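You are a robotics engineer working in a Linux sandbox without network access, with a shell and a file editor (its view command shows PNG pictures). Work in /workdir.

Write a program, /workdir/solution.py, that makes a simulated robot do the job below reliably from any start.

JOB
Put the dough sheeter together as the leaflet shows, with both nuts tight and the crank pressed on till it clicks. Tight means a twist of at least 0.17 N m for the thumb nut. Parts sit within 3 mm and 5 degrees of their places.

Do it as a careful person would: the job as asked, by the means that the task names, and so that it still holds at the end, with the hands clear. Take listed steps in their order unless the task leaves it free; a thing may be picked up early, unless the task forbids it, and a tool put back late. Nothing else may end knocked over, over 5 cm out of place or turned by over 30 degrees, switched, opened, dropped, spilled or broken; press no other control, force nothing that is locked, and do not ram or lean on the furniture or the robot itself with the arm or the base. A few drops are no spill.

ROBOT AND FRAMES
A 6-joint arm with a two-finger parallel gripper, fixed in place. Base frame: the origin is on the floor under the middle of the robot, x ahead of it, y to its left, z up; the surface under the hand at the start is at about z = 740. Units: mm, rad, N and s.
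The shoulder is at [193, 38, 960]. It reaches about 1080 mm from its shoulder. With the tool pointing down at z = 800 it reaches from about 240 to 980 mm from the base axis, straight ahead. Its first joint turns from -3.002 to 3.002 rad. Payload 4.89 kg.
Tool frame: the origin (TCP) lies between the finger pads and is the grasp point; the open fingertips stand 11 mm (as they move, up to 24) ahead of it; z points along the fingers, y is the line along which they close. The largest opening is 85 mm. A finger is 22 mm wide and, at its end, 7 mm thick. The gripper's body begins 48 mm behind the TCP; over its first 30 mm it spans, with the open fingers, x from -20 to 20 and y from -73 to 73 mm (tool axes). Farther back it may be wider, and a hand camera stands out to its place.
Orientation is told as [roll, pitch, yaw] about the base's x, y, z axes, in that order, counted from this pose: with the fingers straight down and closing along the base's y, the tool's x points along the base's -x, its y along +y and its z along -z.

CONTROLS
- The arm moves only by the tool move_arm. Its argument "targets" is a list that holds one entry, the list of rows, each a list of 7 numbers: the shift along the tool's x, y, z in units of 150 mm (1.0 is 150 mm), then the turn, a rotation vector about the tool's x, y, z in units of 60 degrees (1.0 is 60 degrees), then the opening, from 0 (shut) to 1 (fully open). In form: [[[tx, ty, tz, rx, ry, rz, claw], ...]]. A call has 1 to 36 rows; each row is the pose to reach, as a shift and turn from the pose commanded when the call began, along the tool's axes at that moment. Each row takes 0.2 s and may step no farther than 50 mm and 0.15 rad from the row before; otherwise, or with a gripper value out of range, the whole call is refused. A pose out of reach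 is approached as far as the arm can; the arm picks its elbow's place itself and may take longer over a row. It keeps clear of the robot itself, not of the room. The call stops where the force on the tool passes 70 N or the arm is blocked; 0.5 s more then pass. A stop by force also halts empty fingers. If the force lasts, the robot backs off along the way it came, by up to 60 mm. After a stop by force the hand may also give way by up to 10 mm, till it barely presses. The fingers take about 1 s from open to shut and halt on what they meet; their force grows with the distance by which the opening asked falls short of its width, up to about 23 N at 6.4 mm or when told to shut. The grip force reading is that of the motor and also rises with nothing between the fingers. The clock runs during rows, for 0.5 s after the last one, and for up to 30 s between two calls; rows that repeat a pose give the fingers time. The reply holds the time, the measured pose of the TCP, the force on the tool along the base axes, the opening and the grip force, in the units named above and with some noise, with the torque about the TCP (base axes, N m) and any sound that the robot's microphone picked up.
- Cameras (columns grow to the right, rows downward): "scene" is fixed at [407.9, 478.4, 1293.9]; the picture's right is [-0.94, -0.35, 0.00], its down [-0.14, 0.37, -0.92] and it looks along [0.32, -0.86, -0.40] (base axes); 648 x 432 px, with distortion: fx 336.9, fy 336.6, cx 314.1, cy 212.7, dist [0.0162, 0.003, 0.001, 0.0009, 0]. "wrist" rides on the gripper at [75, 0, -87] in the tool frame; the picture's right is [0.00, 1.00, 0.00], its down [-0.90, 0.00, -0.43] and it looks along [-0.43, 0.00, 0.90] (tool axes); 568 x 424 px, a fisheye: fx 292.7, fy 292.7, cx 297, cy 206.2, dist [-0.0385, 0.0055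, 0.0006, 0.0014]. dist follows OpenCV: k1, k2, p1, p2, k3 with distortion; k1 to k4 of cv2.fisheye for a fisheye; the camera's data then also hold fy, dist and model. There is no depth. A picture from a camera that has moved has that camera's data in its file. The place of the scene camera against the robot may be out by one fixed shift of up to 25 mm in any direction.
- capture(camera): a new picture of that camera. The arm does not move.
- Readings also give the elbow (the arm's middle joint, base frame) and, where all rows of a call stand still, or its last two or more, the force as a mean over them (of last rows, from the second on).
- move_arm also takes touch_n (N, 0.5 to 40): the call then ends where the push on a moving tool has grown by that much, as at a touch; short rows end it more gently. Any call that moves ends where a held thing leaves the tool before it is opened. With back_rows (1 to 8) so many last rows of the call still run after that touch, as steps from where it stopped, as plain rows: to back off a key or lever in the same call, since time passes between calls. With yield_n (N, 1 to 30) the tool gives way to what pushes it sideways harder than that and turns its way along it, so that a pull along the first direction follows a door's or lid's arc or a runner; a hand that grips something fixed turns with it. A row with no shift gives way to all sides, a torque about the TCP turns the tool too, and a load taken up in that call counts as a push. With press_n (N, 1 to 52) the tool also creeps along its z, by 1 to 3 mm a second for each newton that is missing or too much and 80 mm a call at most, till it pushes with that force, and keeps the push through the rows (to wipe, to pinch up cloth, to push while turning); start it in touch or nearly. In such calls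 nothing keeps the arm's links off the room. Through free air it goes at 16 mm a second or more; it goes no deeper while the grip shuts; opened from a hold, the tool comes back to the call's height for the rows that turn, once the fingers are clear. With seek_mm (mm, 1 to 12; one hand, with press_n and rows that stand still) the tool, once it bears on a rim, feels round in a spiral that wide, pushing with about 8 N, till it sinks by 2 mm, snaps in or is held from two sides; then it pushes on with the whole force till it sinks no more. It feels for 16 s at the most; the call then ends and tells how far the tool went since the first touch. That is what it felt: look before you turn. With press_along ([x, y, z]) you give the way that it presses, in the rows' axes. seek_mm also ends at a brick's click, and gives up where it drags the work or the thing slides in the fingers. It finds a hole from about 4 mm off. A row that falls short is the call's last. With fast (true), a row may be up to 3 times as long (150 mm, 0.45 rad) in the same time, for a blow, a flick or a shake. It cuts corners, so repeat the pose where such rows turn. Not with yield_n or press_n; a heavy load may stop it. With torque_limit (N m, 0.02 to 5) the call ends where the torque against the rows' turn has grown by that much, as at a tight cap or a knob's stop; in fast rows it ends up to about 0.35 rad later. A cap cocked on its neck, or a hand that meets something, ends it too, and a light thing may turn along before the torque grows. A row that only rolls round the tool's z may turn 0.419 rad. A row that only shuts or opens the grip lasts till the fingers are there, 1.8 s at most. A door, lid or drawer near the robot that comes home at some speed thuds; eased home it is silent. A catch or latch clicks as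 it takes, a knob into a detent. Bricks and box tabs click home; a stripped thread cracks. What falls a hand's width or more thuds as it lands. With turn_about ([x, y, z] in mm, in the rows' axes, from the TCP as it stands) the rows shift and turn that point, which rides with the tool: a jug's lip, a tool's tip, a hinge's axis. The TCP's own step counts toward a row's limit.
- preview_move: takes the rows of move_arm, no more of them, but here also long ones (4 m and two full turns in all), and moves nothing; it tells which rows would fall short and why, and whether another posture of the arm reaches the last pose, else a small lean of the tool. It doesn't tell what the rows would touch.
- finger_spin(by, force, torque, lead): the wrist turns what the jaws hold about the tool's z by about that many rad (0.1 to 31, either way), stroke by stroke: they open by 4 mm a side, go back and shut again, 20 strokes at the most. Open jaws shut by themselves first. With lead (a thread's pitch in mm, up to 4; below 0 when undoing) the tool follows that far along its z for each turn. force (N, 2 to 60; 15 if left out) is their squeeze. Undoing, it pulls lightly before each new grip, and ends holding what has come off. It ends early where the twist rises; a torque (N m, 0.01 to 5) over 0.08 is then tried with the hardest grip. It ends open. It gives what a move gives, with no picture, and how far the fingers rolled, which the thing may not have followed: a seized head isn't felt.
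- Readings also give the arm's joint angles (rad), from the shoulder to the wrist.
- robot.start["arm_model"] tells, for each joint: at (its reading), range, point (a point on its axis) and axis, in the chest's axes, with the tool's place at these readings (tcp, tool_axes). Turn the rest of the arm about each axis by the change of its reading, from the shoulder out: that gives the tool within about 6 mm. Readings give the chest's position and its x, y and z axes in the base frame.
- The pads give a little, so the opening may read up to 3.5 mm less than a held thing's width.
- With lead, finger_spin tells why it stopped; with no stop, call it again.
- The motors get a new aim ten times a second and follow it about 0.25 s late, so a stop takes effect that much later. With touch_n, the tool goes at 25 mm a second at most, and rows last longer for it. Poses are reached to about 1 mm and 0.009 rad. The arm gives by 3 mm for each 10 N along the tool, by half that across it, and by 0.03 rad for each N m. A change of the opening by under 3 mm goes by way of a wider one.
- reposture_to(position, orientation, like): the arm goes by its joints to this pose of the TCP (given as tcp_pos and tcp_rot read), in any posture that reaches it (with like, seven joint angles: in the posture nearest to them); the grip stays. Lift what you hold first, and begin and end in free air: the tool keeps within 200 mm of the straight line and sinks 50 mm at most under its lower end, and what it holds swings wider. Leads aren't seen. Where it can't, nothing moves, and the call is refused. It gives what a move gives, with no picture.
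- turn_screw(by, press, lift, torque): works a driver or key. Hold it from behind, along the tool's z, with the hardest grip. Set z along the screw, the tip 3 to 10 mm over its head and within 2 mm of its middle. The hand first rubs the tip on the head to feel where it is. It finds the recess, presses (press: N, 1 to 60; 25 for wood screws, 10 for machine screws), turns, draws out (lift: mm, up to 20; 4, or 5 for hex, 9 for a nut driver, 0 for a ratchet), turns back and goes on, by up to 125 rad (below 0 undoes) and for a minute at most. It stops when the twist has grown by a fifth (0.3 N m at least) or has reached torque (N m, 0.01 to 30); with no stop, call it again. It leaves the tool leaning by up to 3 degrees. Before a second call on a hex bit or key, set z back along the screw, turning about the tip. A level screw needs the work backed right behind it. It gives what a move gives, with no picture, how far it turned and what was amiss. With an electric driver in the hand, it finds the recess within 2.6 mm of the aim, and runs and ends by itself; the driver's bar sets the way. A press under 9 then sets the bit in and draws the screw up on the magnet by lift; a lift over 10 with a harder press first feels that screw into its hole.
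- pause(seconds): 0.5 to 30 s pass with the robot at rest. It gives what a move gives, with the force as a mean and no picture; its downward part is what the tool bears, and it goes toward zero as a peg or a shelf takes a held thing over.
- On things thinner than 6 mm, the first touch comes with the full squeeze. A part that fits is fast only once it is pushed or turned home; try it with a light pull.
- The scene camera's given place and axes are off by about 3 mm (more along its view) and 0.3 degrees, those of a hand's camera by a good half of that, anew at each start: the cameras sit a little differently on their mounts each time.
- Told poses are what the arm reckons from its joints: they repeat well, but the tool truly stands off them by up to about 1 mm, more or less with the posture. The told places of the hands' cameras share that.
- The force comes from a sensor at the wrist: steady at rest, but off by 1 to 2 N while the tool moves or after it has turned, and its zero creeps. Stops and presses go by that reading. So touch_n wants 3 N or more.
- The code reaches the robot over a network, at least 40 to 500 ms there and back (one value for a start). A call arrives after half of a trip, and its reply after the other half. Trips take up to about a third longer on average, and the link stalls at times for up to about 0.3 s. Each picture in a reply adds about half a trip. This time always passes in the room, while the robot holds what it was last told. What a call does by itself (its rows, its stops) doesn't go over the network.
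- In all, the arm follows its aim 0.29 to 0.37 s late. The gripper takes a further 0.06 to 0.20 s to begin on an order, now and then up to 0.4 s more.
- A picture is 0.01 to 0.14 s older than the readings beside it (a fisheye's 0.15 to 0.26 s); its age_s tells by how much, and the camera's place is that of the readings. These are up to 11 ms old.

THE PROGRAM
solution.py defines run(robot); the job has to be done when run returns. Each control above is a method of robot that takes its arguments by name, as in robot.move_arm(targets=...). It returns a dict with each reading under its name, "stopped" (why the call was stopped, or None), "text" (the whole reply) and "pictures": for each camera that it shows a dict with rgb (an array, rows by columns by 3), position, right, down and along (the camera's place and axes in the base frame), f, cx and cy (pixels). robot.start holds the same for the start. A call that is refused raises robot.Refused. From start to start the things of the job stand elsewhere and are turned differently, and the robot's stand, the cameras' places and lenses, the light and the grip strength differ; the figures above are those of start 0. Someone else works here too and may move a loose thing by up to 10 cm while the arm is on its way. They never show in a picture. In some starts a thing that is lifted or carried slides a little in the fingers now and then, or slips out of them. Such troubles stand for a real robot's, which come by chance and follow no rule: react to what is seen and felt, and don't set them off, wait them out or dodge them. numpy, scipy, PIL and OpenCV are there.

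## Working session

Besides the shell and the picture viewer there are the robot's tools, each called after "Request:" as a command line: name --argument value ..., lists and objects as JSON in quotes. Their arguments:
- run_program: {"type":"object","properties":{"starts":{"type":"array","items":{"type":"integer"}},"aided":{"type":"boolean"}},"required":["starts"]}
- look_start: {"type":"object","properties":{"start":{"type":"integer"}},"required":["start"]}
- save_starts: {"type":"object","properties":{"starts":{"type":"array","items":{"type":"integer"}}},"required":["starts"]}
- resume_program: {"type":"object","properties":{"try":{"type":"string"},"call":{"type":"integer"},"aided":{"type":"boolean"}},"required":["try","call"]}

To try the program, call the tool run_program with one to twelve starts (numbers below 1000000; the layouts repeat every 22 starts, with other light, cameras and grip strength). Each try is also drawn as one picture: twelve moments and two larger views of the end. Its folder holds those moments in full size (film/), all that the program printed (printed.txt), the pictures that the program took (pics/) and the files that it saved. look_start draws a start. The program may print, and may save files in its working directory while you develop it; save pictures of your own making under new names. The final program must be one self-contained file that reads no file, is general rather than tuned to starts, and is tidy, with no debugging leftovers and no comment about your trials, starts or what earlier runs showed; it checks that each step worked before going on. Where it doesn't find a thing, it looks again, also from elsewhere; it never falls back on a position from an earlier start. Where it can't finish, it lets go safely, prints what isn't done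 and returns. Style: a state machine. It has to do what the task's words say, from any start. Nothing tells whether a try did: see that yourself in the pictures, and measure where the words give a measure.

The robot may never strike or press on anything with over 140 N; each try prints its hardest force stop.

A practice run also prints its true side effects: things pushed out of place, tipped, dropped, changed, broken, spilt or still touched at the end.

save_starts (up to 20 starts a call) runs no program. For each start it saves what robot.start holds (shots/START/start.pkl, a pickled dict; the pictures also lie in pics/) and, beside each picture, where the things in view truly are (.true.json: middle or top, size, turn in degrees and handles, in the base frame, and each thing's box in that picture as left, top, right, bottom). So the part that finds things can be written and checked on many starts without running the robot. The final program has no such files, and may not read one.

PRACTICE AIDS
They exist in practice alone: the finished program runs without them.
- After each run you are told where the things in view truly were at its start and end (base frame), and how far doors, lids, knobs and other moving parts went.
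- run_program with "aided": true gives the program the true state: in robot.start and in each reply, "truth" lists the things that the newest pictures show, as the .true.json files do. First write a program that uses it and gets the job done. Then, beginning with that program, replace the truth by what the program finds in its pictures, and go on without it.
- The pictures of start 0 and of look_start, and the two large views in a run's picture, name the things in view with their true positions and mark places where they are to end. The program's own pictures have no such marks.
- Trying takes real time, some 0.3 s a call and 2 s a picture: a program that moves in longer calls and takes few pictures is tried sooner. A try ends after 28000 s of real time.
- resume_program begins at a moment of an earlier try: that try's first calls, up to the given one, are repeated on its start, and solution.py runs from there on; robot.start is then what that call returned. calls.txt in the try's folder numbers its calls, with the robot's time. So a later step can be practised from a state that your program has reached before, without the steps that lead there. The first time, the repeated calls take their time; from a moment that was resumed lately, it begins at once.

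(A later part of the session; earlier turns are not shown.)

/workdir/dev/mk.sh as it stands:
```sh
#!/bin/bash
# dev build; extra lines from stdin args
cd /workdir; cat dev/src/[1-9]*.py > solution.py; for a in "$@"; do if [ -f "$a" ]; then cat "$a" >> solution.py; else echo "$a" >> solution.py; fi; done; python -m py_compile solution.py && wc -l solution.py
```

```bash
cd /workdir/dev; cat src/1_geometry.py src/2_things.py
```

```text
"""Puts the dough sheeter together as its leaflet shows.

The hand's camera finds every thing by its colour and then fits the edges of its shape to the
picture. A planner chooses grips that are in reach and clear of the things around. A state machine
(class Assembly) takes the parts in the leaflet's order and checks each by sight and by touch.

Units are mm, N and degrees. A pose is a 4 x 4 matrix. The frame's axes are: x to the right as seen
from its yellow label, y to the back, z up from the table.
"""
import itertools
from collections import Counter
from dataclasses import dataclass, field
from functools import cached_property, lru_cache

import cv2
import numpy as np
from scipy.spatial.transform import Rotation

# --------------------------------------------------------------------------------------- geometry

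X, Y, Z = np.eye(3)
SAME = np.eye(4)
inverse = np.linalg.inv
norm = np.linalg.norm


def shift(vector):
    pose = np.eye(4)
    pose[:3, 3] = vector
    return pose


def turn(axis, degrees):
    pose = np.eye(4)
    pose[:3, :3] = cv2.Rodrigues(np.radians(degrees) * np.asarray(axis, float))[0]
    return pose


def twist(step):
    """The pose that shifts by step[:3] and turns by the rotation vector step[3:]."""
    return shift(step[:3]) @ turn(step[3:], 1)


def about(pivot, motion):
    """A motion that is given in the pivot's axes, as a motion in the base's axes."""
    return pivot @ motion @ inverse(pivot)


def origin(pose):
    return pose[:3, 3]


def rotation_vector(pose):
    return Rotation.from_matrix(pose[:3, :3]).as_rotvec(degrees=True)


def apply(pose, points):
    return np.asarray(points) @ pose[:3, :3].T + pose[:3, 3]


def apart(first, second):
    """The distance and the angle between two poses."""
    return norm(origin(first) - origin(second)), norm(rotation_vector(inverse(first) @ second))


def wrap(degrees):
    return (degrees + 180) % 360 - 180


@dataclass
class Boxes:
    """A set of boxes, each turned in its own way."""
    centres: np.ndarray
    axes: np.ndarray
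    halves: np.ndarray

    @staticmethod
    def between(limits):
        """From rows of (x0, x1, y0, y1, z0, z1)."""
        limits = np.reshape(limits, (-1, 3, 2)).astype(float)
        return Boxes(limits.mean(2), np.tile(np.eye(3), (len(limits), 1, 1)), np.ptp(limits, axis=2) / 2)

    @staticmethod
    def joined(sets):
        return Boxes(*(np.concatenate(column) for column in zip(*((s.centres, s.axes, s.halves) for s in sets))))

    def at(self, pose):
        return Boxes(apply(pose, self.centres), pose[:3, :3] @ self.axes, self.halves)

    def lattice(self, fractions):
        """For each box, the points at these fractions of its half sizes."""
        steps = np.array(list(itertools.product(fractions, repeat=3)))
        return self.centres[:, None] + (steps * self.halves[:, None]) @ self.axes.transpose(0, 2, 1)

    @cached_property
    def spans(self):
        return np.einsum("nij,nj->ni", abs(self.axes), self.halves)

    def gap(self, other, enough=25.0):
        """The least gap to the other boxes along a separating axis; below 0 where they overlap."""
        offsets = other.centres[None] - self.centres[:, None]
        mine, theirs = np.nonzero((abs(offsets) - self.spans[:, None] - other.spans[None]).max(2) < enough)
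        if not len(mine):
            return enough
        a, b = self.axes[mine].transpose(0, 2, 1), other.axes[theirs].transpose(0, 2, 1)
        axes = np.concatenate([a, b, np.cross(a[:, :, None], b[:, None]).reshape(-1, 9, 3) + 1e-9], axis=1)
        axes /= norm(axes, axis=2, keepdims=True)
        gaps = (abs(axes @ offsets[mine, theirs, :, None])
                - abs(axes @ self.axes[mine]) @ self.halves[mine, :, None]
                - abs(axes @ other.axes[theirs]) @ other.halves[theirs, :, None])
        return min(enough, gaps.max(1).min())


class Shape:
    """A solid of boxes and cylinders along the axes, with the edges that a camera sees on it.

    Boxes are (x0, x1, y0, y1, z0, z1); the smooth ones show no edges. Cylinders and holes are
    (one end, other end, radius); the rounded ones show no rims. Lines are further edges, as pairs of points.
    """

    def __init__(self, boxes=(), cylinders=(), holes=(), lines=(), smooth=(), rounded=(), spacing=2.0):
        self.spacing = spacing
        self.limits = np.sort(np.reshape([*boxes, *smooth], (-1, 3, 2)).astype(float))
        self.cylinders = [self._rod(*cylinder) for cylinder in (*cylinders, *rounded)]
        around = [np.c_[a - r * (1 - abs(axis)), a + length * axis + r * (1 - abs(axis))]
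                  for a, axis, length, r in self.cylinders]
        self.hull = Boxes.between([*self.limits, *around])
        self.corners = self.hull.lattice((-1, 1)).reshape(-1, 3)
        self.middle = (self.corners.min(0) + self.corners.max(0)) / 2
        self.radius = norm(self.corners - self.middle, axis=1).max()
        holes = [self._rod(*hole) for hole in holes]
        edges = [self._line(a, b) for a, b in lines]
        edges += [self._box_edges(limits, holes) for limits in self.limits[:len(boxes)]]
        edges += [self._rims(*cylinder) for cylinder in self.cylinders[:len(cylinders)]]
        for hole in holes:
            rims = self._rims(*hole)
            edges.append(rims[(abs(rims[:, None, :3] - self.hull.centres) < self.hull.halves + 0.01).all(2).any(1)])
        self.fixed_edges = np.vstack(edges)

    @staticmethod
    def _rod(a, b, radius):
        along = np.subtract(b, a, dtype=float)
        return np.array(a, float), along / norm(along), norm(along), radius

    def _line(self, a, b):
        """Rows of (point, direction) along a line."""
        along = np.subtract(b, a, dtype=float)
        count = max(1, int(norm(along) / self.spacing))
        points = a + np.outer((np.arange(count) + 0.5) / count, along)
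        return np.c_[points, np.tile(along / norm(along), (count, 1))]

    def _rims(self, start, axis, length, radius):
        count = max(12, int(2 * np.pi * radius / self.spacing))
        angles = (np.arange(count) + 0.5) * 2 * np.pi / count
        out = np.outer(np.cos(angles), np.roll(axis, 1)) + np.outer(np.sin(angles), np.roll(axis, 2))
        return np.vstack([np.c_[start + end * axis + radius * out, np.cross(axis, out)] for end in (0, length)])

    def _box_edges(self, limits, holes):
        """The box's edges, less those that lie flush with another box or in a hole."""
        pairs = itertools.combinations(itertools.product(*limits), 2)
        edges = np.vstack([self._line(a, b) for a, b in pairs if np.not_equal(a, b).sum() == 1])
        points, u, v = edges[:, :3], np.roll(edges[:, 3:], 1, 1), np.roll(edges[:, 3:], 2, 1)
        probes = np.array([points + 0.05 * (i * u + j * v) for i in (1, -1) for j in (1, -1)])[:, :, None]
        filled = ((probes > self.limits[..., 0]) & (probes < self.limits[..., 1])).all(3).any(2)
        keep = filled.sum(0) % 2 == 1
        for start, axis, _, radius in holes:
            keep &= norm(np.cross(points - start, axis), axis=1) > radius
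        return edges[keep]

    def hides(self, points, eye, margin=-0.15):
        """For each point, whether the solid (grown by the margin) lies between it and the eye."""
        rays = eye - points + 1e-9
        low = (self.limits[..., 0] - margin - points[:, None]) / rays[:, None]
        high = (self.limits[..., 1] + margin - points[:, None]) / rays[:, None]
        spans = [(np.minimum(low, high).max(2).T, np.maximum(low, high).min(2).T)]
        for start, axis, length, radius in self.cylinders:
            across, heading = np.cross(points - start, axis), np.cross(rays, axis)
            square = (heading ** 2).sum(1)
            nearest = -(across * heading).sum(1) / square
            half = np.sqrt(np.maximum(nearest ** 2 - ((across ** 2).sum(1) - (radius + margin) ** 2) / square, 0))
            ends = (np.array([[-margin], [length + margin]]) - (points - start) @ axis) / (rays @ axis)
            spans.append((np.maximum(nearest - half, ends.min(0)), np.minimum(nearest + half, ends.max(0))))
        enter, leave = (np.vstack(column) for column in zip(*spans))
        return ((leave > np.maximum(enter, 0)) & (enter < 1)).any(0)

    def edges(self, eye):
        """Rows of (point, direction) on the edges and outlines that are seen from the eye."""
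        edges = [self.fixed_edges]
        for start, axis, length, radius in self.cylinders:
            side = np.cross(axis, eye - start)
            ratio = radius / max(norm(side), 1e-9)
            if ratio < 1:
                side /= norm(side)
                for sign in (1, -1):
                    foot = start + radius * (ratio * np.cross(side, axis) + sign * np.sqrt(1 - ratio ** 2) * side)
                    edges.append(self._line(foot, foot + length * axis))
        edges = np.vstack(edges)
        return edges[~self.hides(edges[:, :3], eye)]


# ------------------------------------------------------------------------------------- the things

TABLE_TOP = 740.0
CRADLE_HEIGHT = 34


@dataclass(eq=False)
class Grip:
    tool: np.ndarray  # the tool's pose in the part's axes
    width: float
    cost: float
    spare: bool = False  # whether it only serves to move the part about on the table


@dataclass(eq=False)
class Kind:
    """What is known of a kind of thing before it is seen."""
    name: str
    colour: str
    shape: Shape
    symmetries: list = field(default_factory=lambda: [SAME])
    pinches: tuple = ()  # (closing axis, width, point between the pads, fingertips' reach beyond it, cost)
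    toppled: tuple = ()  # the turns that it can rest in, other than upright
    spare_pinches: tuple = ()
    tipping: tuple = ()  # turns from which it drops upright, if the fingers can't lay it down so
    rolls: bool = False
    stand: Shape = None  # what it is delivered on, in its own axes
    patch: Boxes = None  # where to look for its colour, if not all over
    mark: tuple = None  # (colour, points) that tell its ends apart
    travel: float = 0.0  # how far it goes in its guides before it is seated
    fall: float = 0.0  # how much of that it may slide by itself, where the hand can't follow
    drift: float = 0.0  # how far it goes toward the back as it does so
    steepest: float = 47.0  # how far the hand may lean at its seat

    @cached_property
    def rests(self):
        """Its poses over a point of the table; the first is the one it is delivered in."""
        lowest = (self.stand or self.shape).corners[:, 2].min()
        return [shift(-lowest * Z), *map(self.grounded, self.toppled)]

    def grounded(self, way):
        """Its pose, turned in this way, with its middle over a point of the table."""
        return shift(-np.r_[apply(way, self.shape.middle)[:2], apply(way, self.shape.corners)[:, 2].min()]) @ way

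    @cached_property
    def alike(self):
        """The motions that leave it as it is: its symmetries, about its middle."""
        return [about(shift(self.shape.middle), way) for way in self.symmetries]

    def reversible(self, rest):
        """Whether, resting so, it looks the same end for end."""
        return any(np.allclose((turn(Z, 180) @ rest)[:3, :3], (rest @ way)[:3, :3]) for way in self.symmetries)

    @cached_property
    def grips(self):
        """Each pinch from every side on which the hand is clear of the part itself."""
        grips = []
        for pinch, sign in itertools.product([*self.pinches, *self.spare_pinches], (1, -1)):
            axis, width, point, reach, cost = pinch
            for angle in range(0, 360, 15):
                along = apply(turn(axis, angle), np.roll(axis, 1))
                tool = shift(point + (reach - fingertip(width)) * along)
                tool[:3, :3] = np.c_[np.cross(sign * axis, along), sign * axis, along]
                if hand(width + 4).at(tool).gap(self.shape.hull) > 1:
                    grips.append(Grip(tool, width, cost, any(pinch is spare for spare in self.spare_pinches)))
        return grips


def mirrored(*boxes):
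    """The boxes and their mirror images in x."""
    return [(sign * box[0], sign * box[1], *box[2:]) for box in boxes for sign in (1, -1)]


def fourfold(x0, x1, y0, y1, z0, z1):
    """The box and its mirror images in x and y."""
    return mirrored((x0, x1, y0, y1, z0, z1), (x0, x1, -y0, -y1, z0, z1))


def rectangle(x0, x1, y0, y1, z):
    corners = [(x0, y0, z), (x1, y0, z), (x1, y1, z), (x0, y1, z)]
    return list(zip(corners, corners[1:] + corners[:1]))


def turns(axis, step):
    return [turn(axis, angle) for angle in range(0, 360, step)]


def both_ways(poses):
    return [turn(Z, angle) @ pose for angle in (0, 180) for pose in poses]


def table_kind(name, colour, height):
    deck = height - 12
    shape = Shape([*mirrored((74, 78, -28.75, 28.75, 0, height)), (-74, 74, -28.75, 28.75, deck - 8, deck)], spacing=3)
    pinches = [(Y, 58, (x, 0, deck - 4), 16, abs(x) / 10) for x in (0, 12, -12)]
    by_a_leg = [(X, 4, (x, y, 18), 4, 3) for x in (76, -76) for y in (14, -14)]
    return Kind(name, colour, shape, turns(Z, 180), pinches, (turn(X, 90), turn(X, 180)), by_a_leg, travel=10)


def block_kind(name, colour, height, grooves, depth, travel, fall):
    shape = Shape([(-12, 12, -14.4, 14.4, 0, height), *fourfold(6.75, 12, 14.4, 21, 0, height)],
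                  holes=[((-12, 0, z), (12, 0, z), 6.3) for z in grooves],
                  lines=[((-12, y, z), (12, y, z)) for z in grooves for y in (-6.3, 6.3)], spacing=1.5)
    middle = (0, 0, height / 2)
    pinches = [(X, 24, (0, 0, height - 7), depth - 7, 0), (X, 24, middle, 5, 1), (Y, 42, middle, 5, 1),
               (Y, 42, (0, 0, height - 7), 4, 2), (Z, height, middle, 5, 1)]
    toppled = [turn(Y, 90), turn(X, 90)]
    if len(grooves) == 2:
        return Kind(name, colour, shape, both_ways(turns(X, 180)), pinches, toppled, travel=travel, fall=fall)
    return Kind(name, colour, shape, turns(Z, 180), pinches, [*toppled, turn(X, 180)],
                [(X, 24, (0, 0, 7), 4, 1), (Y, 42, (0, 0, 7), 4, 1)], travel=travel, fall=fall)


def roller_kind(name, shaft_end, bare, **seating):
    shape = Shape(cylinders=[((-85, 0, 0), (85, 0, 0), 20.1), ((-116, 0, 0), (-85, 0, 0), 6),
                             ((85, 0, 0), (shaft_end, 0, 0), 6)], spacing=3)
    cradle = Shape([(-108, 108, -38, 38, -CRADLE_HEIGHT, -23), *mirrored((87, 99, -16, 16, -23, 0))])
    symmetries = turns(X, 5) if shaft_end > 116 else both_ways(turns(X, 5))
    kind = Kind(name, "pale", shape, symmetries, toppled=[SAME], rolls=True, stand=cradle,
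                mark=("grey", [(x, 0, 0) for x in bare]), **seating)
    kind.grips = [Grip(shift((x, 0, fingertip(40) - reach)) @ way, 40, cost + abs(x) / 6)
                  for reach, cost in ((13, 0), (8, 1)) for x in (0, 12, -12) for way in both_ways([turn(X, 180)])]
    return kind


def fingertip(opening):
    """How far the fingertips stand ahead of the TCP."""
    return float(np.interp(opening, (25, 40, 60, 85), (24, 23, 19, 11)))


@lru_cache
def hand(opening):
    """The gripper and its camera in the tool's axes."""
    tip, inner = fingertip(opening), opening / 2
    boxes = [(-20, 20, -38, 38, -96, -48), (-38, 38, -38, 38, -200, -90),
             (62, 100, -16, 16, -122, -85), (-58, 62, -18, 18, -135, -82)]
    for sign in (1, -1):
        boxes += [(-11, 11, sign * inner, sign * (inner + 7), tip - 38, tip),
                  (-11, 11, sign * inner, sign * (inner + 13), tip - 45, tip - 8),
                  (-19.5, 19.5, sign * max(inner - 8, 9), sign * (inner + 32), tip - 62, tip - 42),
                  (-19.5, 19.5, sign * 9, sign * (63 + opening / 8.5), -96, tip - 55)]
    return Boxes.between(boxes)


UPRIGHT_X, STUD_Y = 99, -29
FRAME = Kind("frame", "teal", Shape(
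    [(-115, 115, -100, 100, 1, 13), *mirrored((93, 105, -42, 42, 13, 60)), *fourfold(93, 105, 15.2, 42, 60, 148)],
    cylinders=[((x, y, 148), (x, y, top), 3) for x in (UPRIGHT_X, -UPRIGHT_X)
               for y, top in ((STUD_Y, 170), (-STUD_Y, 163))],
    lines=rectangle(-45, 45, -97, -85, 14.5),
    smooth=[*mirrored((87, 92.9, 23, 34, 112, 147)), *fourfold(71, 82, 23, 89, 13, 22), (-84, 84, -23, 23, 0, 19)],
    spacing=3), mark=("yellow", [(x, -91, 14) for x in (-35, -12, 12, 35)]))
LEAFLET_LEAN = shift(2 * Z) @ turn(X, -29)
LEAFLET = Kind("leaflet", "pale", Shape([(-210, 210, 0, 1, 0, 297)], spacing=8),
               patch=Boxes.between((-210, 210, 0, 120, 0, 2)).at(inverse(LEAFLET_LEAN)),
               stand=Shape([(-220, 220, -8, 150, 0, 310)]))
LEAFLET.rests = [LEAFLET_LEAN]

FLOUR_PAN = Kind(
    "flour pan", "pale",
    Shape([(-80, 80, -19, 19, 0, 3)], lines=rectangle(-80, 80, -19, 19, 22) + rectangle(-77, 77, -16, 16, 22),
          smooth=[*mirrored((77, 80, -19, 19, 3, 22)), *fourfold(0, 77, 16, 19, 3, 22)], spacing=3),
    turns(Z, 180),
    [(Y, 38, (x, 0, 15), 6, abs(x) / 10) for x in (0, 14, -14)] + [(Z, 22, (0, 0, 11), 0, 2)],
    [turn(X, 90)], tipping=[turn(X, 50), turn(X, -50)],
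    patch=Boxes.between((-80, 80, -19, 19, 0, 22)), travel=5)
TAKE_OFF_TABLE = table_kind("take-off table", "orange", 64)
FEED_TABLE = table_kind("feed table", "blue", 98)
BED_BLOCK = block_kind("bed block", "pale", 22, grooves=[22], depth=11, travel=88, fall=10)
GAP_BLOCK = block_kind("gap block", "green", 43, grooves=[0, 43], depth=18, travel=66, fall=0)
TOP_BLOCK = block_kind("top block", "red", 21, grooves=[0], depth=9, travel=23, fall=10)
DRIVE_ROLLER = roller_kind("drive roller", 150, bare=(124, 130, 136, 142), travel=72, fall=12, drift=2.5, steepest=62)
PLAIN_ROLLER = roller_kind("plain roller", 116, bare=(-109, -102, 102, 109), travel=29, fall=0)
FINGER_GUARD = Kind(
    "finger guard", "yellow", Shape([(-91.7, 91.7, -2, 2, 0, 29.8), (-24.7, 24.7, -5.9, 5.9, 24, 51.8)], spacing=3),
    turns(Z, 180),
    [(Y, 12, (0, 0, 42), 7, 0), (X, 50, (0, 0, 43), 3, 2), *((X, 50, (0, y, 42), 0, 3) for y in (4, -4))], [turn(X, 90)],
    stand=Shape([(-85, 85, -18, 18, -10, 0), *mirrored((54, 66, -9, 9, 0, 10))]), travel=33)
CAP_BAR = Kind(
    "cap bar", "pale",
    Shape([(-12, 12, -42, 42, 0, 12)], holes=[((0, y, 0), (0, y, 12), 3.7) for y in (STUD_Y, -STUD_Y)], spacing=1.5),
    both_ways(turns(Y, 180)), [(X, 24, (0, 0, 7), 5, 0), (X, 24, (0, 0, 9), 0, 1), (Z, 12, (0, 0, 6), 0, 1)],
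    [turn(Y, 90)], tipping=[turn(Y, 50), turn(Y, -50)], travel=22)
THUMB_NUT = Kind(
    "thumb nut", "yellow",
    Shape(cylinders=[((0, 0, 5), (0, 0, 16), 11.4), ((0, 0, 0), (0, 0, 5), 7)],
          holes=[((0, 0, 0), (0, 0, 16), 3.4)], spacing=1.5),
    turns(Z, 15), [(Y, 23, (0, 0, 10), 6, 0), (Y, 23, (0, 0, 11), 2, 1)], [turn(X, 180), turn(Y, 90)],
    spare_pinches=[(Y, 23, (0, 0, 5), reach, 1) for reach in (2, 4.5)], travel=10, steepest=3)
CRANK = Kind(
    "crank", "dark",
    Shape([(0, 62, -8, 8, 2, 14)], cylinders=[((0, 0, 0), (0, 0, 24), 12.9)],
          rounded=[((55.3, 0, 19), (55.3, 0, 67), 10.9)]),
    pinches=[(Y, 26, (0, 0, 14), 5, 0)],
    spare_pinches=[*((axis, 22, (55.3, 0, 48), 7, 1) for axis in (X, Y)), (Z, 12, (28, 0, 8), 7, 2),
                   (Z, 24, (0, 0, 12), 7, 3), (Z, 65, (55.3, 0, 34.5), 7, 3)],
    toppled=[turn(X, 90), turn(X, -90)], patch=Boxes.between([(-12, 12, -12, 12, 0, 24), (0, 46, -8, 8, 2, 14)]),
    travel=20, steepest=62)


@dataclass(eq=False)
class Step:
    """One part of the leaflet and its seat, in the frame's axes."""
    name: str
    kind: Kind
    seat: np.ndarray


def one(kind, seat):
    return [Step(kind.name, kind, seat)]


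def pair(kind, x, y, z):
    return [Step(f"left {kind.name}", kind, shift((-x, y, z))), Step(f"right {kind.name}", kind, shift((x, y, z)))]


BLOCK_X = UPRIGHT_X + 0.3  # a hair outward in their play, to pass the rollers' ends
STEPS = [*one(FLOUR_PAN, shift((0, 0, 14))),
         *one(TAKE_OFF_TABLE, shift((0, -56, 14))),
         *one(FEED_TABLE, shift((0, 56, 14))),
         *pair(BED_BLOCK, BLOCK_X, 0, 60),
         *one(DRIVE_ROLLER, shift((0, 0, 82))),
         *pair(GAP_BLOCK, BLOCK_X, 0, 82),
         *one(PLAIN_ROLLER, shift((0, 0, 125))),
         *one(FINGER_GUARD, shift((0, 28.5, 116))),
         *pair(TOP_BLOCK, BLOCK_X, 0, 125),
         *pair(CAP_BAR, UPRIGHT_X, 0, 148),
         *pair(THUMB_NUT, UPRIGHT_X, STUD_Y, 160),
         *one(CRANK, shift((130, 0, 82)) @ turn(Y, 90))]


@dataclass(eq=False)
class Thing:
    """A thing of the room, as last seen."""
    kind: Kind
    pose: np.ndarray
    score: float = 0.0
    handled: bool = False
    upset: bool = False  # whether it has fallen or been knocked, so that it may rest in any way

    @property
    def middle(self):
        return apply(self.pose, self.kind.shape.middle)

    @property
    def corners(self):
        return apply(self.pose, self.kind.shape.corners)

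    @property
    def top(self):
        return np.r_[self.middle[:2], self.corners[:, 2].max()]

    @property
    def hull(self):
        return self.kind.shape.hull.at(self.pose)

    def hides(self, points, eye):
        rays, sight, local = points - eye, self.middle - eye, inverse(self.pose)
        if np.all(sight @ sight - (rays @ sight) ** 2 / (rays ** 2).sum(1) > self.kind.shape.radius ** 2):
            return np.zeros(len(points), bool)
        return self.kind.shape.hides(apply(local, points), apply(local, eye), margin=0.3)
```

```bash
cd /workdir/dev; export OMP_NUM_THREADS=1 OPENBLAS_NUM_THREADS=1; ./mk.sh; cd ..; python -c "import runpy; runpy.run_path('solution.py')"; cd dev; cat src/3_vision.py src/4_arm.py
```

```text
1771 solution.py
# ----------------------------------------------------------------------------------------- vision

WOOD = np.array([200.0, 165.0, 115.0])  # pictures are balanced so that the table has this colour
ANY_HUE = (-180, 180)
COLOURS = {  # ranges of hue, saturation and brightness
    "wood": [((26, 46), (0.27, 0.56), (85, 999)), ((26, 62), (0.2, 0.45), (190, 999))],
    "pale": [((-20, 80), (0, 0.25), (85, 999)), (ANY_HUE, (0, 0.12), (150, 999)), ((25, 45), (0, 0.3), (60, 150))],
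    "grey": [(ANY_HUE, (0, 0.27), (0, 999))],
    "dark": [(ANY_HUE, (0, 0.36), (0, 125))],
    "teal": [((130, 212), (0.1, 1), (15, 999))],
    "blue": [((208, 250), (0.3, 1), (30, 999))],
    "green": [((75, 140), (0.28, 1), (20, 999))],
    "red": [((-20, 14), (0.42, 1), (40, 999))],
    "orange": [((14, 31), (0.6, 1), (70, 999)), ((14, 36), (0.52, 1), (195, 999))],
    "yellow": [((32, 65), (0.54, 1), (50, 999))],
}
SEEN, SURE = 0.42, 0.62  # the likeness from which a thing counts as seen, and from which no better match is sought
EDGE_WAYS = 8  # edges are sorted into so many directions
ON_TABLE = np.array([20, 20, 0, 0, 0, 20.0])  # how freely a fit may shift and turn a thing
ANYHOW = np.array([5, 5, 5, 8, 8, 8.0])


def hue_saturation_value(image):
    return cv2.split(cv2.cvtColor(image.astype(np.float32), cv2.COLOR_RGB2HSV))


class Camera:
    """What all pictures of the hand's camera share: its place on the tool and its colour cast."""

    def __init__(self, data, tool):
        pose = shift(data["position"])
        pose[:3, :3] = Rotation.from_matrix(np.c_[data["right"], data["down"], data["along"]]).as_matrix()
        self.mount = inverse(tool) @ pose
        hue, saturation, value = hue_saturation_value(cv2.blur(data["rgb"], (5, 5)))
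        warm = (hue > 20) & (hue < 50) & (saturation < 0.6) & (value > 0.6 * np.percentile(value, 80))
        wood = warm & (saturation > 0.75 * np.percentile(saturation[warm], 90))
        self.gains = WOOD / np.median(data["rgb"][wood], axis=0)


class Picture:
    """A picture of the hand's camera."""

    def __init__(self, data, tool, opening, camera):
        self.data, self.tool, self.camera = data, tool, camera
        self.image = cv2.GaussianBlur((data["rgb"] * camera.gains).astype(np.float32), (0, 0), 0.7)
        self.size = np.array(self.image.shape[1::-1])
        self.free = np.zeros(self.image.shape[:2], np.uint8)  # 1 where the hand isn't in the way
        cv2.circle(self.free, (int(data["cx"]), int(data["cy"])), int(1.03 * data["f"]), 1, -1)
        cv2.rectangle(self.free, (0, 0), tuple(self.size - 1), 0, 6)
        body = hand(opening).at(tool)
        for points in body.lattice((-1, 0, 1))[hand(opening).centres[:, 2] > -80]:
            cv2.fillConvexPoly(self.free, cv2.convexHull(self.project(points).astype(np.int32)), 0)
        self.free = cv2.erode(self.free, np.ones((7, 7)))
        self.masks = {}

    @property
    def pose(self):
        return self.tool @ self.camera.mount

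    def project(self, points):
        local = apply(inverse(self.pose), points)
        off_axis = np.maximum(norm(local[..., :2], axis=-1), 1e-9)
        angle = np.arctan2(off_axis, local[..., 2])
        scale = angle * np.polyval([*self.data["dist"][::-1], 1], angle ** 2) / off_axis
        return local[..., :2] * scale[..., None] * (self.data["f"], self.data["fy"]) + (self.data["cx"], self.data["cy"])

    @staticmethod
    def sample(layer, pixels, how=cv2.INTER_LINEAR):
        """The layer's values at rows of pixels, 0 beyond the picture."""
        return cv2.remap(layer, pixels.astype(np.float32), None, how)

    def shows(self, points, others=()):
        """For each point, whether it is in view, with neither the hand nor the other things before it."""
        if not len(points):
            return np.zeros(0, bool)
        seen = self.sample(self.free, self.project(points)[None])[0] > 0
        for other in others:
            seen[seen] = ~other.hides(points[seen], origin(self.pose))
        return seen

    def mask(self, colour):
        if colour not in self.masks:
            hue, saturation, value = hue_saturation_value(self.image)
            inside = [((hue - first) % 360 <= last - first) & (weakest <= saturation) & (saturation <= strongest)
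                      & (darkest <= value) & (value <= brightest)
                      for (first, last), (weakest, strongest), (darkest, brightest) in COLOURS[colour]]
            self.masks[colour] = np.any(inside, axis=0).astype(np.uint8)
        return self.masks[colour]

    def colours(self, colour, points, others=()):
        """For those of the points that are in view, whether they have the colour."""
        return list(self.sample(self.mask(colour), self.project(points)[None])[0][self.shows(points, others)])

    @cached_property
    def edge_nearness(self):
        """For each direction, how near every pixel is to an edge that runs in it: from 255 on one to 0 far off."""
        slopes = np.stack([cv2.Sobel(self.image, -1, 1, 0), cv2.Sobel(self.image, -1, 0, 1)])
        steepest = (slopes ** 2).sum(0).argmax(2)[None, :, :, None]
        across, down = np.take_along_axis(slopes, steepest, 3)[..., 0]
        least = max(20, 2.5 * np.median(np.hypot(across, down)[self.free > 0]))
        edges = cv2.Canny(across.astype(np.int16), down.astype(np.int16), least, 1.8 * least, L2gradient=True) > 0
        ways = np.arctan2(down, across)
        blank = [~edges | (abs(np.sin(ways - np.pi * k / EDGE_WAYS)) > 0.42) for k in range(EDGE_WAYS)]
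        distances = np.array([cv2.distanceTransform(each.astype(np.uint8), cv2.DIST_L2, 3) for each in blank])
        return (255 * (1 - distances.clip(0, 3.5) / 3.5)).astype(np.uint8)

    def outline(self, shape, pose, others=()):
        """The shape's edges in view: their points, their pixels and their normals in the picture."""
        edges = shape.edges(apply(inverse(pose), origin(self.pose)))
        points = apply(pose, edges[:, :3])
        pixels = self.project(points)
        along = self.project(apply(pose, edges[:, :3] + edges[:, 3:])) - pixels
        lengths = norm(along, axis=1)
        keep = self.shows(points, others) & (lengths * norm(points - origin(self.pose), axis=1) > 0.2 * self.data["f"])
        return points[keep], pixels[keep], along[keep, ::-1] * (1, -1) / lengths[keep, None]

    def slopes(self, points, normals):
        """How many pixels each point goes along its normal for 1 mm along x, y and z."""
        return ((self.project(points + np.eye(3)[:, None]) - self.project(points)) * normals).sum(2).T

    def nearest_edges(self, pixels, normals, reach):
        """How far along each normal the best edge within reach lies, and how strong it is."""
        steps = np.arange(-reach - 1, reach + 1.01, 0.5)
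        lines = pixels[:, None] + normals[:, None] * steps[:, None]
        beside = (normals[:, ::-1] * (1, -1))[:, None]
        profiles = sum(self.sample(self.image, lines + k * beside, cv2.INTER_CUBIC) for k in (-1, 0, 1)) / 3
        slopes = norm(profiles[:, 2:] - profiles[:, :-2], axis=2)
        before, here, after, steps = slopes[:, :-2], slopes[:, 1:-1], slopes[:, 2:], steps[2:-2]
        peaks = here * ((here >= before) & (here > after))
        best = (np.arange(len(pixels)), (np.sqrt(peaks) * np.exp(-0.6 * (steps / reach) ** 2)).argmax(1))
        bend = np.minimum(before[best] - 2 * here[best] + after[best], -1e-6)
        return steps[best[1]] + np.clip(0.25 * (before[best] - after[best]) / bend, -0.5, 0.5), peaks[best]


def motion_slopes(points, slopes, pivot):
    """Picture.slopes for the six ways in which a body can shift and turn about the pivot."""
    slopes = slopes @ pivot[:3, :3]
    return np.c_[slopes, np.radians(np.cross(apply(inverse(pivot), points), slopes))]


def fit(shape, pose, pictures, freedom, others=(), pivot=None, reaches=(3, 2, 2, 1.5), mount_freedom=(0,) * 6):
    """Moves the pose until the shape's edges lie on those of the pictures.

    The freedom tells how far the pose may be off, along and about the pivot's axes. With a
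    mount_freedom, the camera's place on the tool is set right in the same go.
    """
    pivot = shift(apply(pose, shape.middle)) if pivot is None else pivot
    scales = np.r_[freedom, mount_freedom]
    total = np.zeros(12)
    for reach in reaches:
        stiffness, pull = np.eye(12), -total
        for picture in pictures:
            points, pixels, normals = picture.outline(shape, pose, others)
            if len(points):
                offsets, strengths = picture.nearest_edges(pixels, normals, reach)
                weights = np.clip((strengths - 3) / 15, 0, 1) / (1 + (3 * offsets / reach) ** 2) ** 2
                slopes = picture.slopes(points, normals)
                rows = np.c_[motion_slopes(points, slopes, pivot), -motion_slopes(points, slopes, picture.pose)] * scales
                stiffness += rows.T @ (rows * weights[:, None])
                pull += rows.T @ (offsets * weights)
        step = np.linalg.solve(stiffness, pull)
        total += step
        pose = about(pivot, twist(step[:6] * scales[:6])) @ pose
        pictures[0].camera.mount = pictures[0].camera.mount @ twist(step[6:] * scales[6:])
    return pose


def likeness(kind, pose, pictures, others=()):
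    """How well the pictures show such a thing at this pose, from 0 to 1: by its edges and its colours."""
    patch = kind.patch or kind.shape.hull
    sizes = patch.halves.prod(1)
    inner = apply(pose, np.vstack(patch.lattice((-0.6, 0, 0.6))[sizes > sizes.max() / 8]))
    on_edge, in_colour, marked = [False] * 5, [0.0], [0.5]
    for picture in pictures:
        _, pixels, normals = picture.outline(kind.shape, pose, others)
        if len(pixels):
            offsets, strengths = picture.nearest_edges(pixels, normals, 3)
            on_edge += list((abs(offsets) < 1) & (strengths > 6))
        in_colour += picture.colours(kind.colour, inner, others)
        if kind.mark:
            marked += picture.colours(kind.mark[0], apply(pose, kind.mark[1]), others)
    return np.mean(on_edge) * min(1, np.mean(in_colour) / 0.6) * min(1, 0.3 + np.mean(marked))


def likeliest(ways, pictures, others):
    """Of the ways in which one thing may lie, the one that fits well and explains most edges."""
    return max(ways, key=lambda way: way.score ** 2 * sum(len(picture.outline(way.kind.shape, way.pose, others)[0])
                                                          for picture in pictures))


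def best_pictures(thing, pictures, others=(), count=3):
    """The pictures that show most of the thing from near by."""
    worth = [picture.shows(thing.corners, others).mean() ** 2 / norm(thing.middle - origin(picture.pose))
             for picture in pictures]
    return [pictures[k] for k in np.argsort(worth)[::-1][:count] if worth[k] >= 0.4 * max(worth)]


class Chart:
    """A square piece of the table, as a grid onto which pictures are laid."""

    def __init__(self, centre, half, cell=3.0):
        self.cell, self.corner = cell, np.asarray(centre[:2]) - half
        steps = np.arange(0, 2 * half, cell)
        self.places = self.corner + np.stack(np.meshgrid(steps, steps), -1)

    def cells(self, points):
        return np.round((np.asarray(points)[..., :2] - self.corner) / self.cell).astype(np.int32)

    def share(self, colour, pictures, height):
        """For each cell at this height, how far the pictures show the colour; steep views count most."""
        points = np.dstack([self.places, np.full(self.places.shape[:2], height)])
        votes, weights = 0, 1e-3
        for picture in pictures:
            rays, pixels = origin(picture.pose) - points, picture.project(points)
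            weight = picture.sample(picture.free, pixels) * (rays[..., 2] / norm(rays, axis=2)) ** 8
            votes = votes + weight * picture.sample(picture.mask(colour), pixels)
            weights = weights + weight
        return (votes / weights).astype(np.float32)


def colour_guesses(kind, rest, headings, pictures, chart, count, allowed):
    """The poses at which a thing resting so would best cover a patch of its colour."""
    patch = (kind.patch or kind.shape.hull).at(rest)
    share = chart.share(kind.colour, pictures, np.average(patch.centres[:, 2], weights=patch.halves.prod(1)))
    share[~allowed] *= 0.6  # a pale floor is no pale part
    stencil = Chart((0, 0), chart.cell * int(norm(patch.lattice((-1, 1))[..., :2], axis=2).max() / chart.cell + 7),
                    chart.cell)
    scores = np.empty((len(headings), *share.shape), np.float32)
    for layer, heading in zip(scores, headings):
        inside = np.zeros(stencil.places.shape[:2], np.float32)
        for corners in patch.at(turn(Z, heading)).lattice((-1, 1)):
            cv2.fillConvexPoly(inside, cv2.convexHull(stencil.cells(corners)), 1)
        around = cv2.dilate(inside, np.ones((9, 9))) - cv2.dilate(inside, np.ones((3, 3)))
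        kernel = inside / inside.sum() - around / around.sum()
        layer[:] = allowed * cv2.filter2D(share, -1, kernel, borderType=cv2.BORDER_CONSTANT)
    guesses = []
    while len(guesses) < count and scores.max() > 0.15:
        heading, row, column = np.unravel_index(scores.argmax(), scores.shape)
        guesses.append((shift((*chart.places[row, column], 0)) @ turn(Z, headings[heading]) @ rest, scores.max()))
        scores[:, norm(chart.places - chart.places[row, column], axis=2) < np.clip(kind.shape.radius, 25, 50)] = 0
    return guesses


def edge_guesses(shape, pose, pictures, pivot, span, count=2):
    """The poses that lay most edges on edges, of those shifted in the pivot's xy plane and turned about its z."""
    step = max(1.5, shape.radius / 70)
    shifts = step * np.array(list(itertools.product(range(-6, 7), repeat=2)))
    guesses = []
    for angle in np.linspace(-span, span, 1 + 2 * round(np.radians(span) * shape.radius / (1.3 * step))):
        turned = about(pivot, turn(Z, angle)) @ pose
        hits = [np.zeros((3, len(shifts)))]
        for picture in pictures:
            points, pixels, normals = (column[::2] for column in picture.outline(shape, turned))
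            moves = np.stack([picture.project(points + axis) - pixels for axis in pivot[:3, :2].T], 1)
            spots = np.clip(np.round(pixels[:, None] + shifts @ moves), 0, picture.size - 1).astype(int)
            ways = np.round(np.arctan2(normals[:, 1], normals[:, 0]) * EDGE_WAYS / np.pi).astype(int) % EDGE_WAYS
            hits.append(picture.edge_nearness[ways[:, None], spots[..., 1], spots[..., 0]])
        scores = np.vstack(hits).mean(0)
        guesses.append((scores.max(), shift(pivot[:3, :2] @ shifts[scores.argmax()]) @ turned))
    return [pose for _, pose in sorted(guesses, key=lambda guess: -guess[0])[:count]]


def slanted_guesses(kind, centres, pictures, ground, count=24):
    """Poses near the centres and over the ground, at any slant, that put the thing within its colour in the pictures."""
    points = np.vstack((kind.patch or kind.shape.hull).lattice((-0.9, 0, 0.9)))
    middle, random = points.mean(0), np.random.default_rng(0)
    off_colour = [cv2.distanceTransform(1 - each.free * each.mask(kind.colour), cv2.DIST_L2, 3) for each in pictures]
    poses = np.array([shift(centre) for centre in centres] * 70)
    poses[:, :3, :3] = Rotation.random(len(poses), random).as_matrix()
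    misses = np.full(len(poses), np.inf)
    for stride in np.geomspace(12, 0.8, 300):
        trials, steps = poses.copy(), random.normal(0, stride, (2, len(poses), 3))
        trials[:, :3, 3] += steps[0]
        trials[:, :3, :3] = Rotation.from_rotvec(steps[1] / kind.shape.radius).as_matrix() @ poses[:, :3, :3]
        moved = (points - middle) @ trials[:, :3, :3].transpose(0, 2, 1) + trials[:, None, :3, 3]
        missed = sum(np.sqrt(each.sample(layer, each.project(moved).clip(8, each.size - 9))).mean(1)
                     for each, layer in zip(pictures, off_colour))
        missed += np.maximum(ground - moved[..., 2].min(1), 0)
        better = missed < misses
        poses[better], misses[better] = trials[better], missed[better]
    return poses[np.argsort(misses)[:count]] @ shift(-middle)


def best_fit(kind, guesses, pictures, others, span, freedom=ON_TABLE):
    """The thing as it best fits the pictures near any of the guesses, turned by up to span."""
    poses = []
    for guess in guesses:
        starts = [guess, fit(kind.shape, guess, pictures, freedom, others, reaches=(9, 7, 5)),
                  *edge_guesses(kind.shape, guess, pictures[:2], shift(apply(guess, kind.shape.middle)), span)]
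        poses += [fit(kind.shape, start, pictures, freedom, others) for start in starts]
    return likeliest([Thing(kind, pose, likeness(kind, pose, pictures, others)) for pose in poses], pictures, others)


def find(kind, rests, pictures, chart, count, allowed, others, headings=range(0, 360, 10)):
    """Things of this kind that the pictures may show on the allowed cells of the chart."""
    for rest in rests:
        for guess, contrast in colour_guesses(kind, rest, headings, pictures, chart, count, allowed):
            reverse = about(shift(apply(guess, kind.shape.middle)), turn(Z, 180)) @ guess
            best = best_pictures(Thing(kind, guess), pictures, others)
            rough = best_fit(kind, [guess] if kind.reversible(rest) else [guess, reverse], best, others,
                             min(90, 2200 / kind.shape.radius))
            thing = best_fit(kind, [rough.pose], best, others, 0) if rough.score > 0.25 else rough
            thing.score *= min(1, 0.4 + contrast)
            yield thing
            if thing.score > SURE:
                break


# ---------------------------------------------------------------------------------------- the arm

SHOULDER = np.array([60.0, 0.0, 960.0])  # where the first two axes cross
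UPPER_ARM, FOREARM, SIDE_STEP, WRIST_STEP, WRIST_TO_TCP = 425, 392, 134, 100, 242
WIDEST_SWING = 106  # farther round, the arm meets the robot's body
WIDEST = 85.0
DOWN = turn(Y, 180)  # the tool at roll, pitch and yaw 0


class Trouble(Exception):
    """A step didn't go as it should."""


def bearing(point):
    """A point's direction and distance from the arm's first axis."""
    x, y = point[:2] - SHOULDER[:2]
    return np.degrees(np.arctan2(y, x)), np.hypot(x, y)


def at_bearing(direction, distance, height):
    return apply(turn(Z, direction), (distance, 0, height)) + SHOULDER * (1, 1, 0)


def lean(tool):
    """How far the fingers point away from straight down."""
    return np.degrees(np.arccos(np.clip(-tool[2, 2], -1, 1)))


def yaw_and_lean(tool):
    """The tool's turn about the vertical, counted on from the way the arm points, and the turn that is left."""
    _, _, z, w = Rotation.from_matrix((tool @ DOWN)[:3, :3]).as_quat()
    direction, distance = bearing(origin(tool))
    heading = direction - np.degrees(np.arcsin(min(1, SIDE_STEP / distance)))
    yaw = heading + wrap(np.degrees(2 * np.arctan2(z, w)) - heading)
    return np.r_[yaw, rotation_vector(turn(Z, -yaw) @ tool @ DOWN)]


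def arm_links(tool):
    """The wrist and the forearm at this pose of the tool, or None if the arm doesn't reach it."""
    wrist = origin(tool) - WRIST_TO_TCP * tool[:3, 2]
    direction, distance = bearing(wrist)
    heading = direction - np.degrees(np.arcsin(min(1, SIDE_STEP / distance)))
    if distance < 260 or abs(heading) > WIDEST_SWING:
        return None
    ahead, left = turn(Z, heading)[:3, :2].T
    out = np.cross(tool[:3, 2], left)
    if norm(out) < 0.3:
        return None
    out /= norm(out)
    knuckle = wrist - WRIST_STEP * out - SIDE_STEP * left
    span = knuckle - SHOULDER
    if norm(span) > UPPER_ARM + FOREARM - 4 or out @ tool[:3, 0] > np.cos(np.radians(14)):
        return None
    bend = np.arccos((UPPER_ARM ** 2 + span @ span - FOREARM ** 2) / (2 * UPPER_ARM * norm(span)))
    rise = np.arctan2(span[2], span @ ahead) + bend
    to_elbow = (SHOULDER + UPPER_ARM * (np.cos(rise) * ahead + np.sin(rise) * Z) - knuckle) / FOREARM
    axes = [np.c_[along, left, np.cross(along, left)] for along in (out, out, to_elbow)]
    return Boxes(np.array([wrist, wrist - 80 * out, knuckle + 30 * left, knuckle + 200 * to_elbow]),
                 np.array([tool[:3, :3], *axes]), np.array([(46, 46, 70), (85, 46, 46), (46, 95, 46), (200, 50, 50)]))


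def within_reach(tool):
    """The pose, drawn in toward the robot as far as is needed to reach it."""
    inward = -apply(turn(Z, bearing(origin(tool))[0]), X)
    poses = (shift(inward * way) @ tool for way in range(0, 300, 4))
    return next((pose for pose in poses if arm_links(pose)), tool)


def partway(start, goal, share):
    return shift(share * (origin(goal) - origin(start))) @ start @ turn(rotation_vector(inverse(start) @ goal), share)


def straight(start, goal, step=30.0):
    """The poses on the straight way to the goal."""
    distance, angle = apart(start, goal)
    return [partway(start, goal, share) for share in np.linspace(0, 1, 2 + int(max(distance / step, angle / 7)))[1:]]


def swing(start, goal):
    """The poses on a way round the robot that starts and ends gently and never winds the wrist up."""
    first, last = (np.r_[bearing(origin(pose)), pose[2, 3], yaw_and_lean(pose)] for pose in (start, goal))
    change = last - first
    distance = norm([np.radians(change[0]) * max(first[1], last[1]), *change[1:3]])
    count = 1 + int(max(distance / 38, norm(change[3:]) / 7))
    speeds = np.convolve(np.ones(count), np.ones(3))
    places = first + np.outer(np.cumsum(speeds) / speeds.sum(), change)
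    return [within_reach(shift(at_bearing(*p[:3])) @ turn(Z, p[3]) @ turn(p[4:], 1) @ DOWN) for p in places]


class Arm:
    """The robot's controls, in terms of poses in the base frame."""

    def __init__(self, robot):
        self.robot = robot
        self.reply = robot.start
        self.aim = self.tool  # the commanded pose, from which rows count
        self.opening = WIDEST
        self.camera = Camera(robot.start["pictures"]["wrist"], self.tool)

    @property
    def tool(self):
        tool = shift(self.reply["tcp_pos"])
        tool[:3, :3] = Rotation.from_euler("xyz", self.reply["tcp_rot"]).as_matrix()
        return tool @ DOWN

    @property
    def width(self):
        return self.reply["gripper_width"]

    @property
    def clicked(self):
        return any(sound in str(self.reply.get("heard")) for sound in ("click", "snap"))

    def call(self, control, aim=None, **arguments):
        """Uses a control that moves the robot, if it goes well to the aim; tells why it stopped, if it did."""
        try:
            self.reply = getattr(self.robot, control)(**arguments)
        except self.robot.Refused as refusal:
            raise Trouble(f"{control} was refused: {refusal}") from refusal
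        stopped = self.reply["stopped"] or ("out of reach" in self.reply["text"] and "the arm fell short")
        aim = self.tool if aim is None or stopped or "press_n" in arguments else aim
        distance, angle = apart(aim, self.tool)
        self.aim = partway(aim, self.tool, 0.2 if distance < 2 and angle < 0.8 else 1)
        return stopped or ""

    def follow(self, poses, **options):
        """Runs through the poses; tells why it stopped short, if it did."""
        poses, stopped = list(poses), ""
        while poses and not stopped:
            rows = []
            while poses and len(rows) < 36 and (not rows or norm(rows[-1][3:6]) < 2.7):
                pose = inverse(self.aim) @ poses.pop(0)
                rows.append([*origin(pose) / 150, *rotation_vector(pose) / 60, self.opening / WIDEST])
            stopped = self.call("move_arm", self.aim @ pose, targets=[np.array(rows).tolist()], **options)
        return stopped

    def go(self, poses):
        """Runs through poses in free air and comes to rest."""
        steps = [pose for a, b in zip([self.aim, *poses], poses) for pose in straight(a, b, 45)]
        stopped = self.follow(steps + steps[-1:])
        if stopped:
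            raise Trouble(stopped)

    def move(self, goal, step=25.0):
        self.go(straight(self.aim, goal, step))

    def feel(self, goal, force, step):
        """Moves straight on until something pushes back; tells whether something did."""
        return bool(self.follow(straight(self.aim, goal, step), touch_n=force))

    def press(self, way, force, rows, **options):
        """Stands and pushes with that force."""
        self.follow([self.aim] * rows, press_n=force, press_along=(way @ self.aim[:3, :3]).tolist(), **options)

    def set_opening(self, opening):
        self.opening = min(opening, WIDEST)
        self.follow([self.aim] * 3)

    def picture(self):
        return Picture(self.robot.capture(camera="wrist")["pictures"]["wrist"], self.tool, self.width, self.camera)
```

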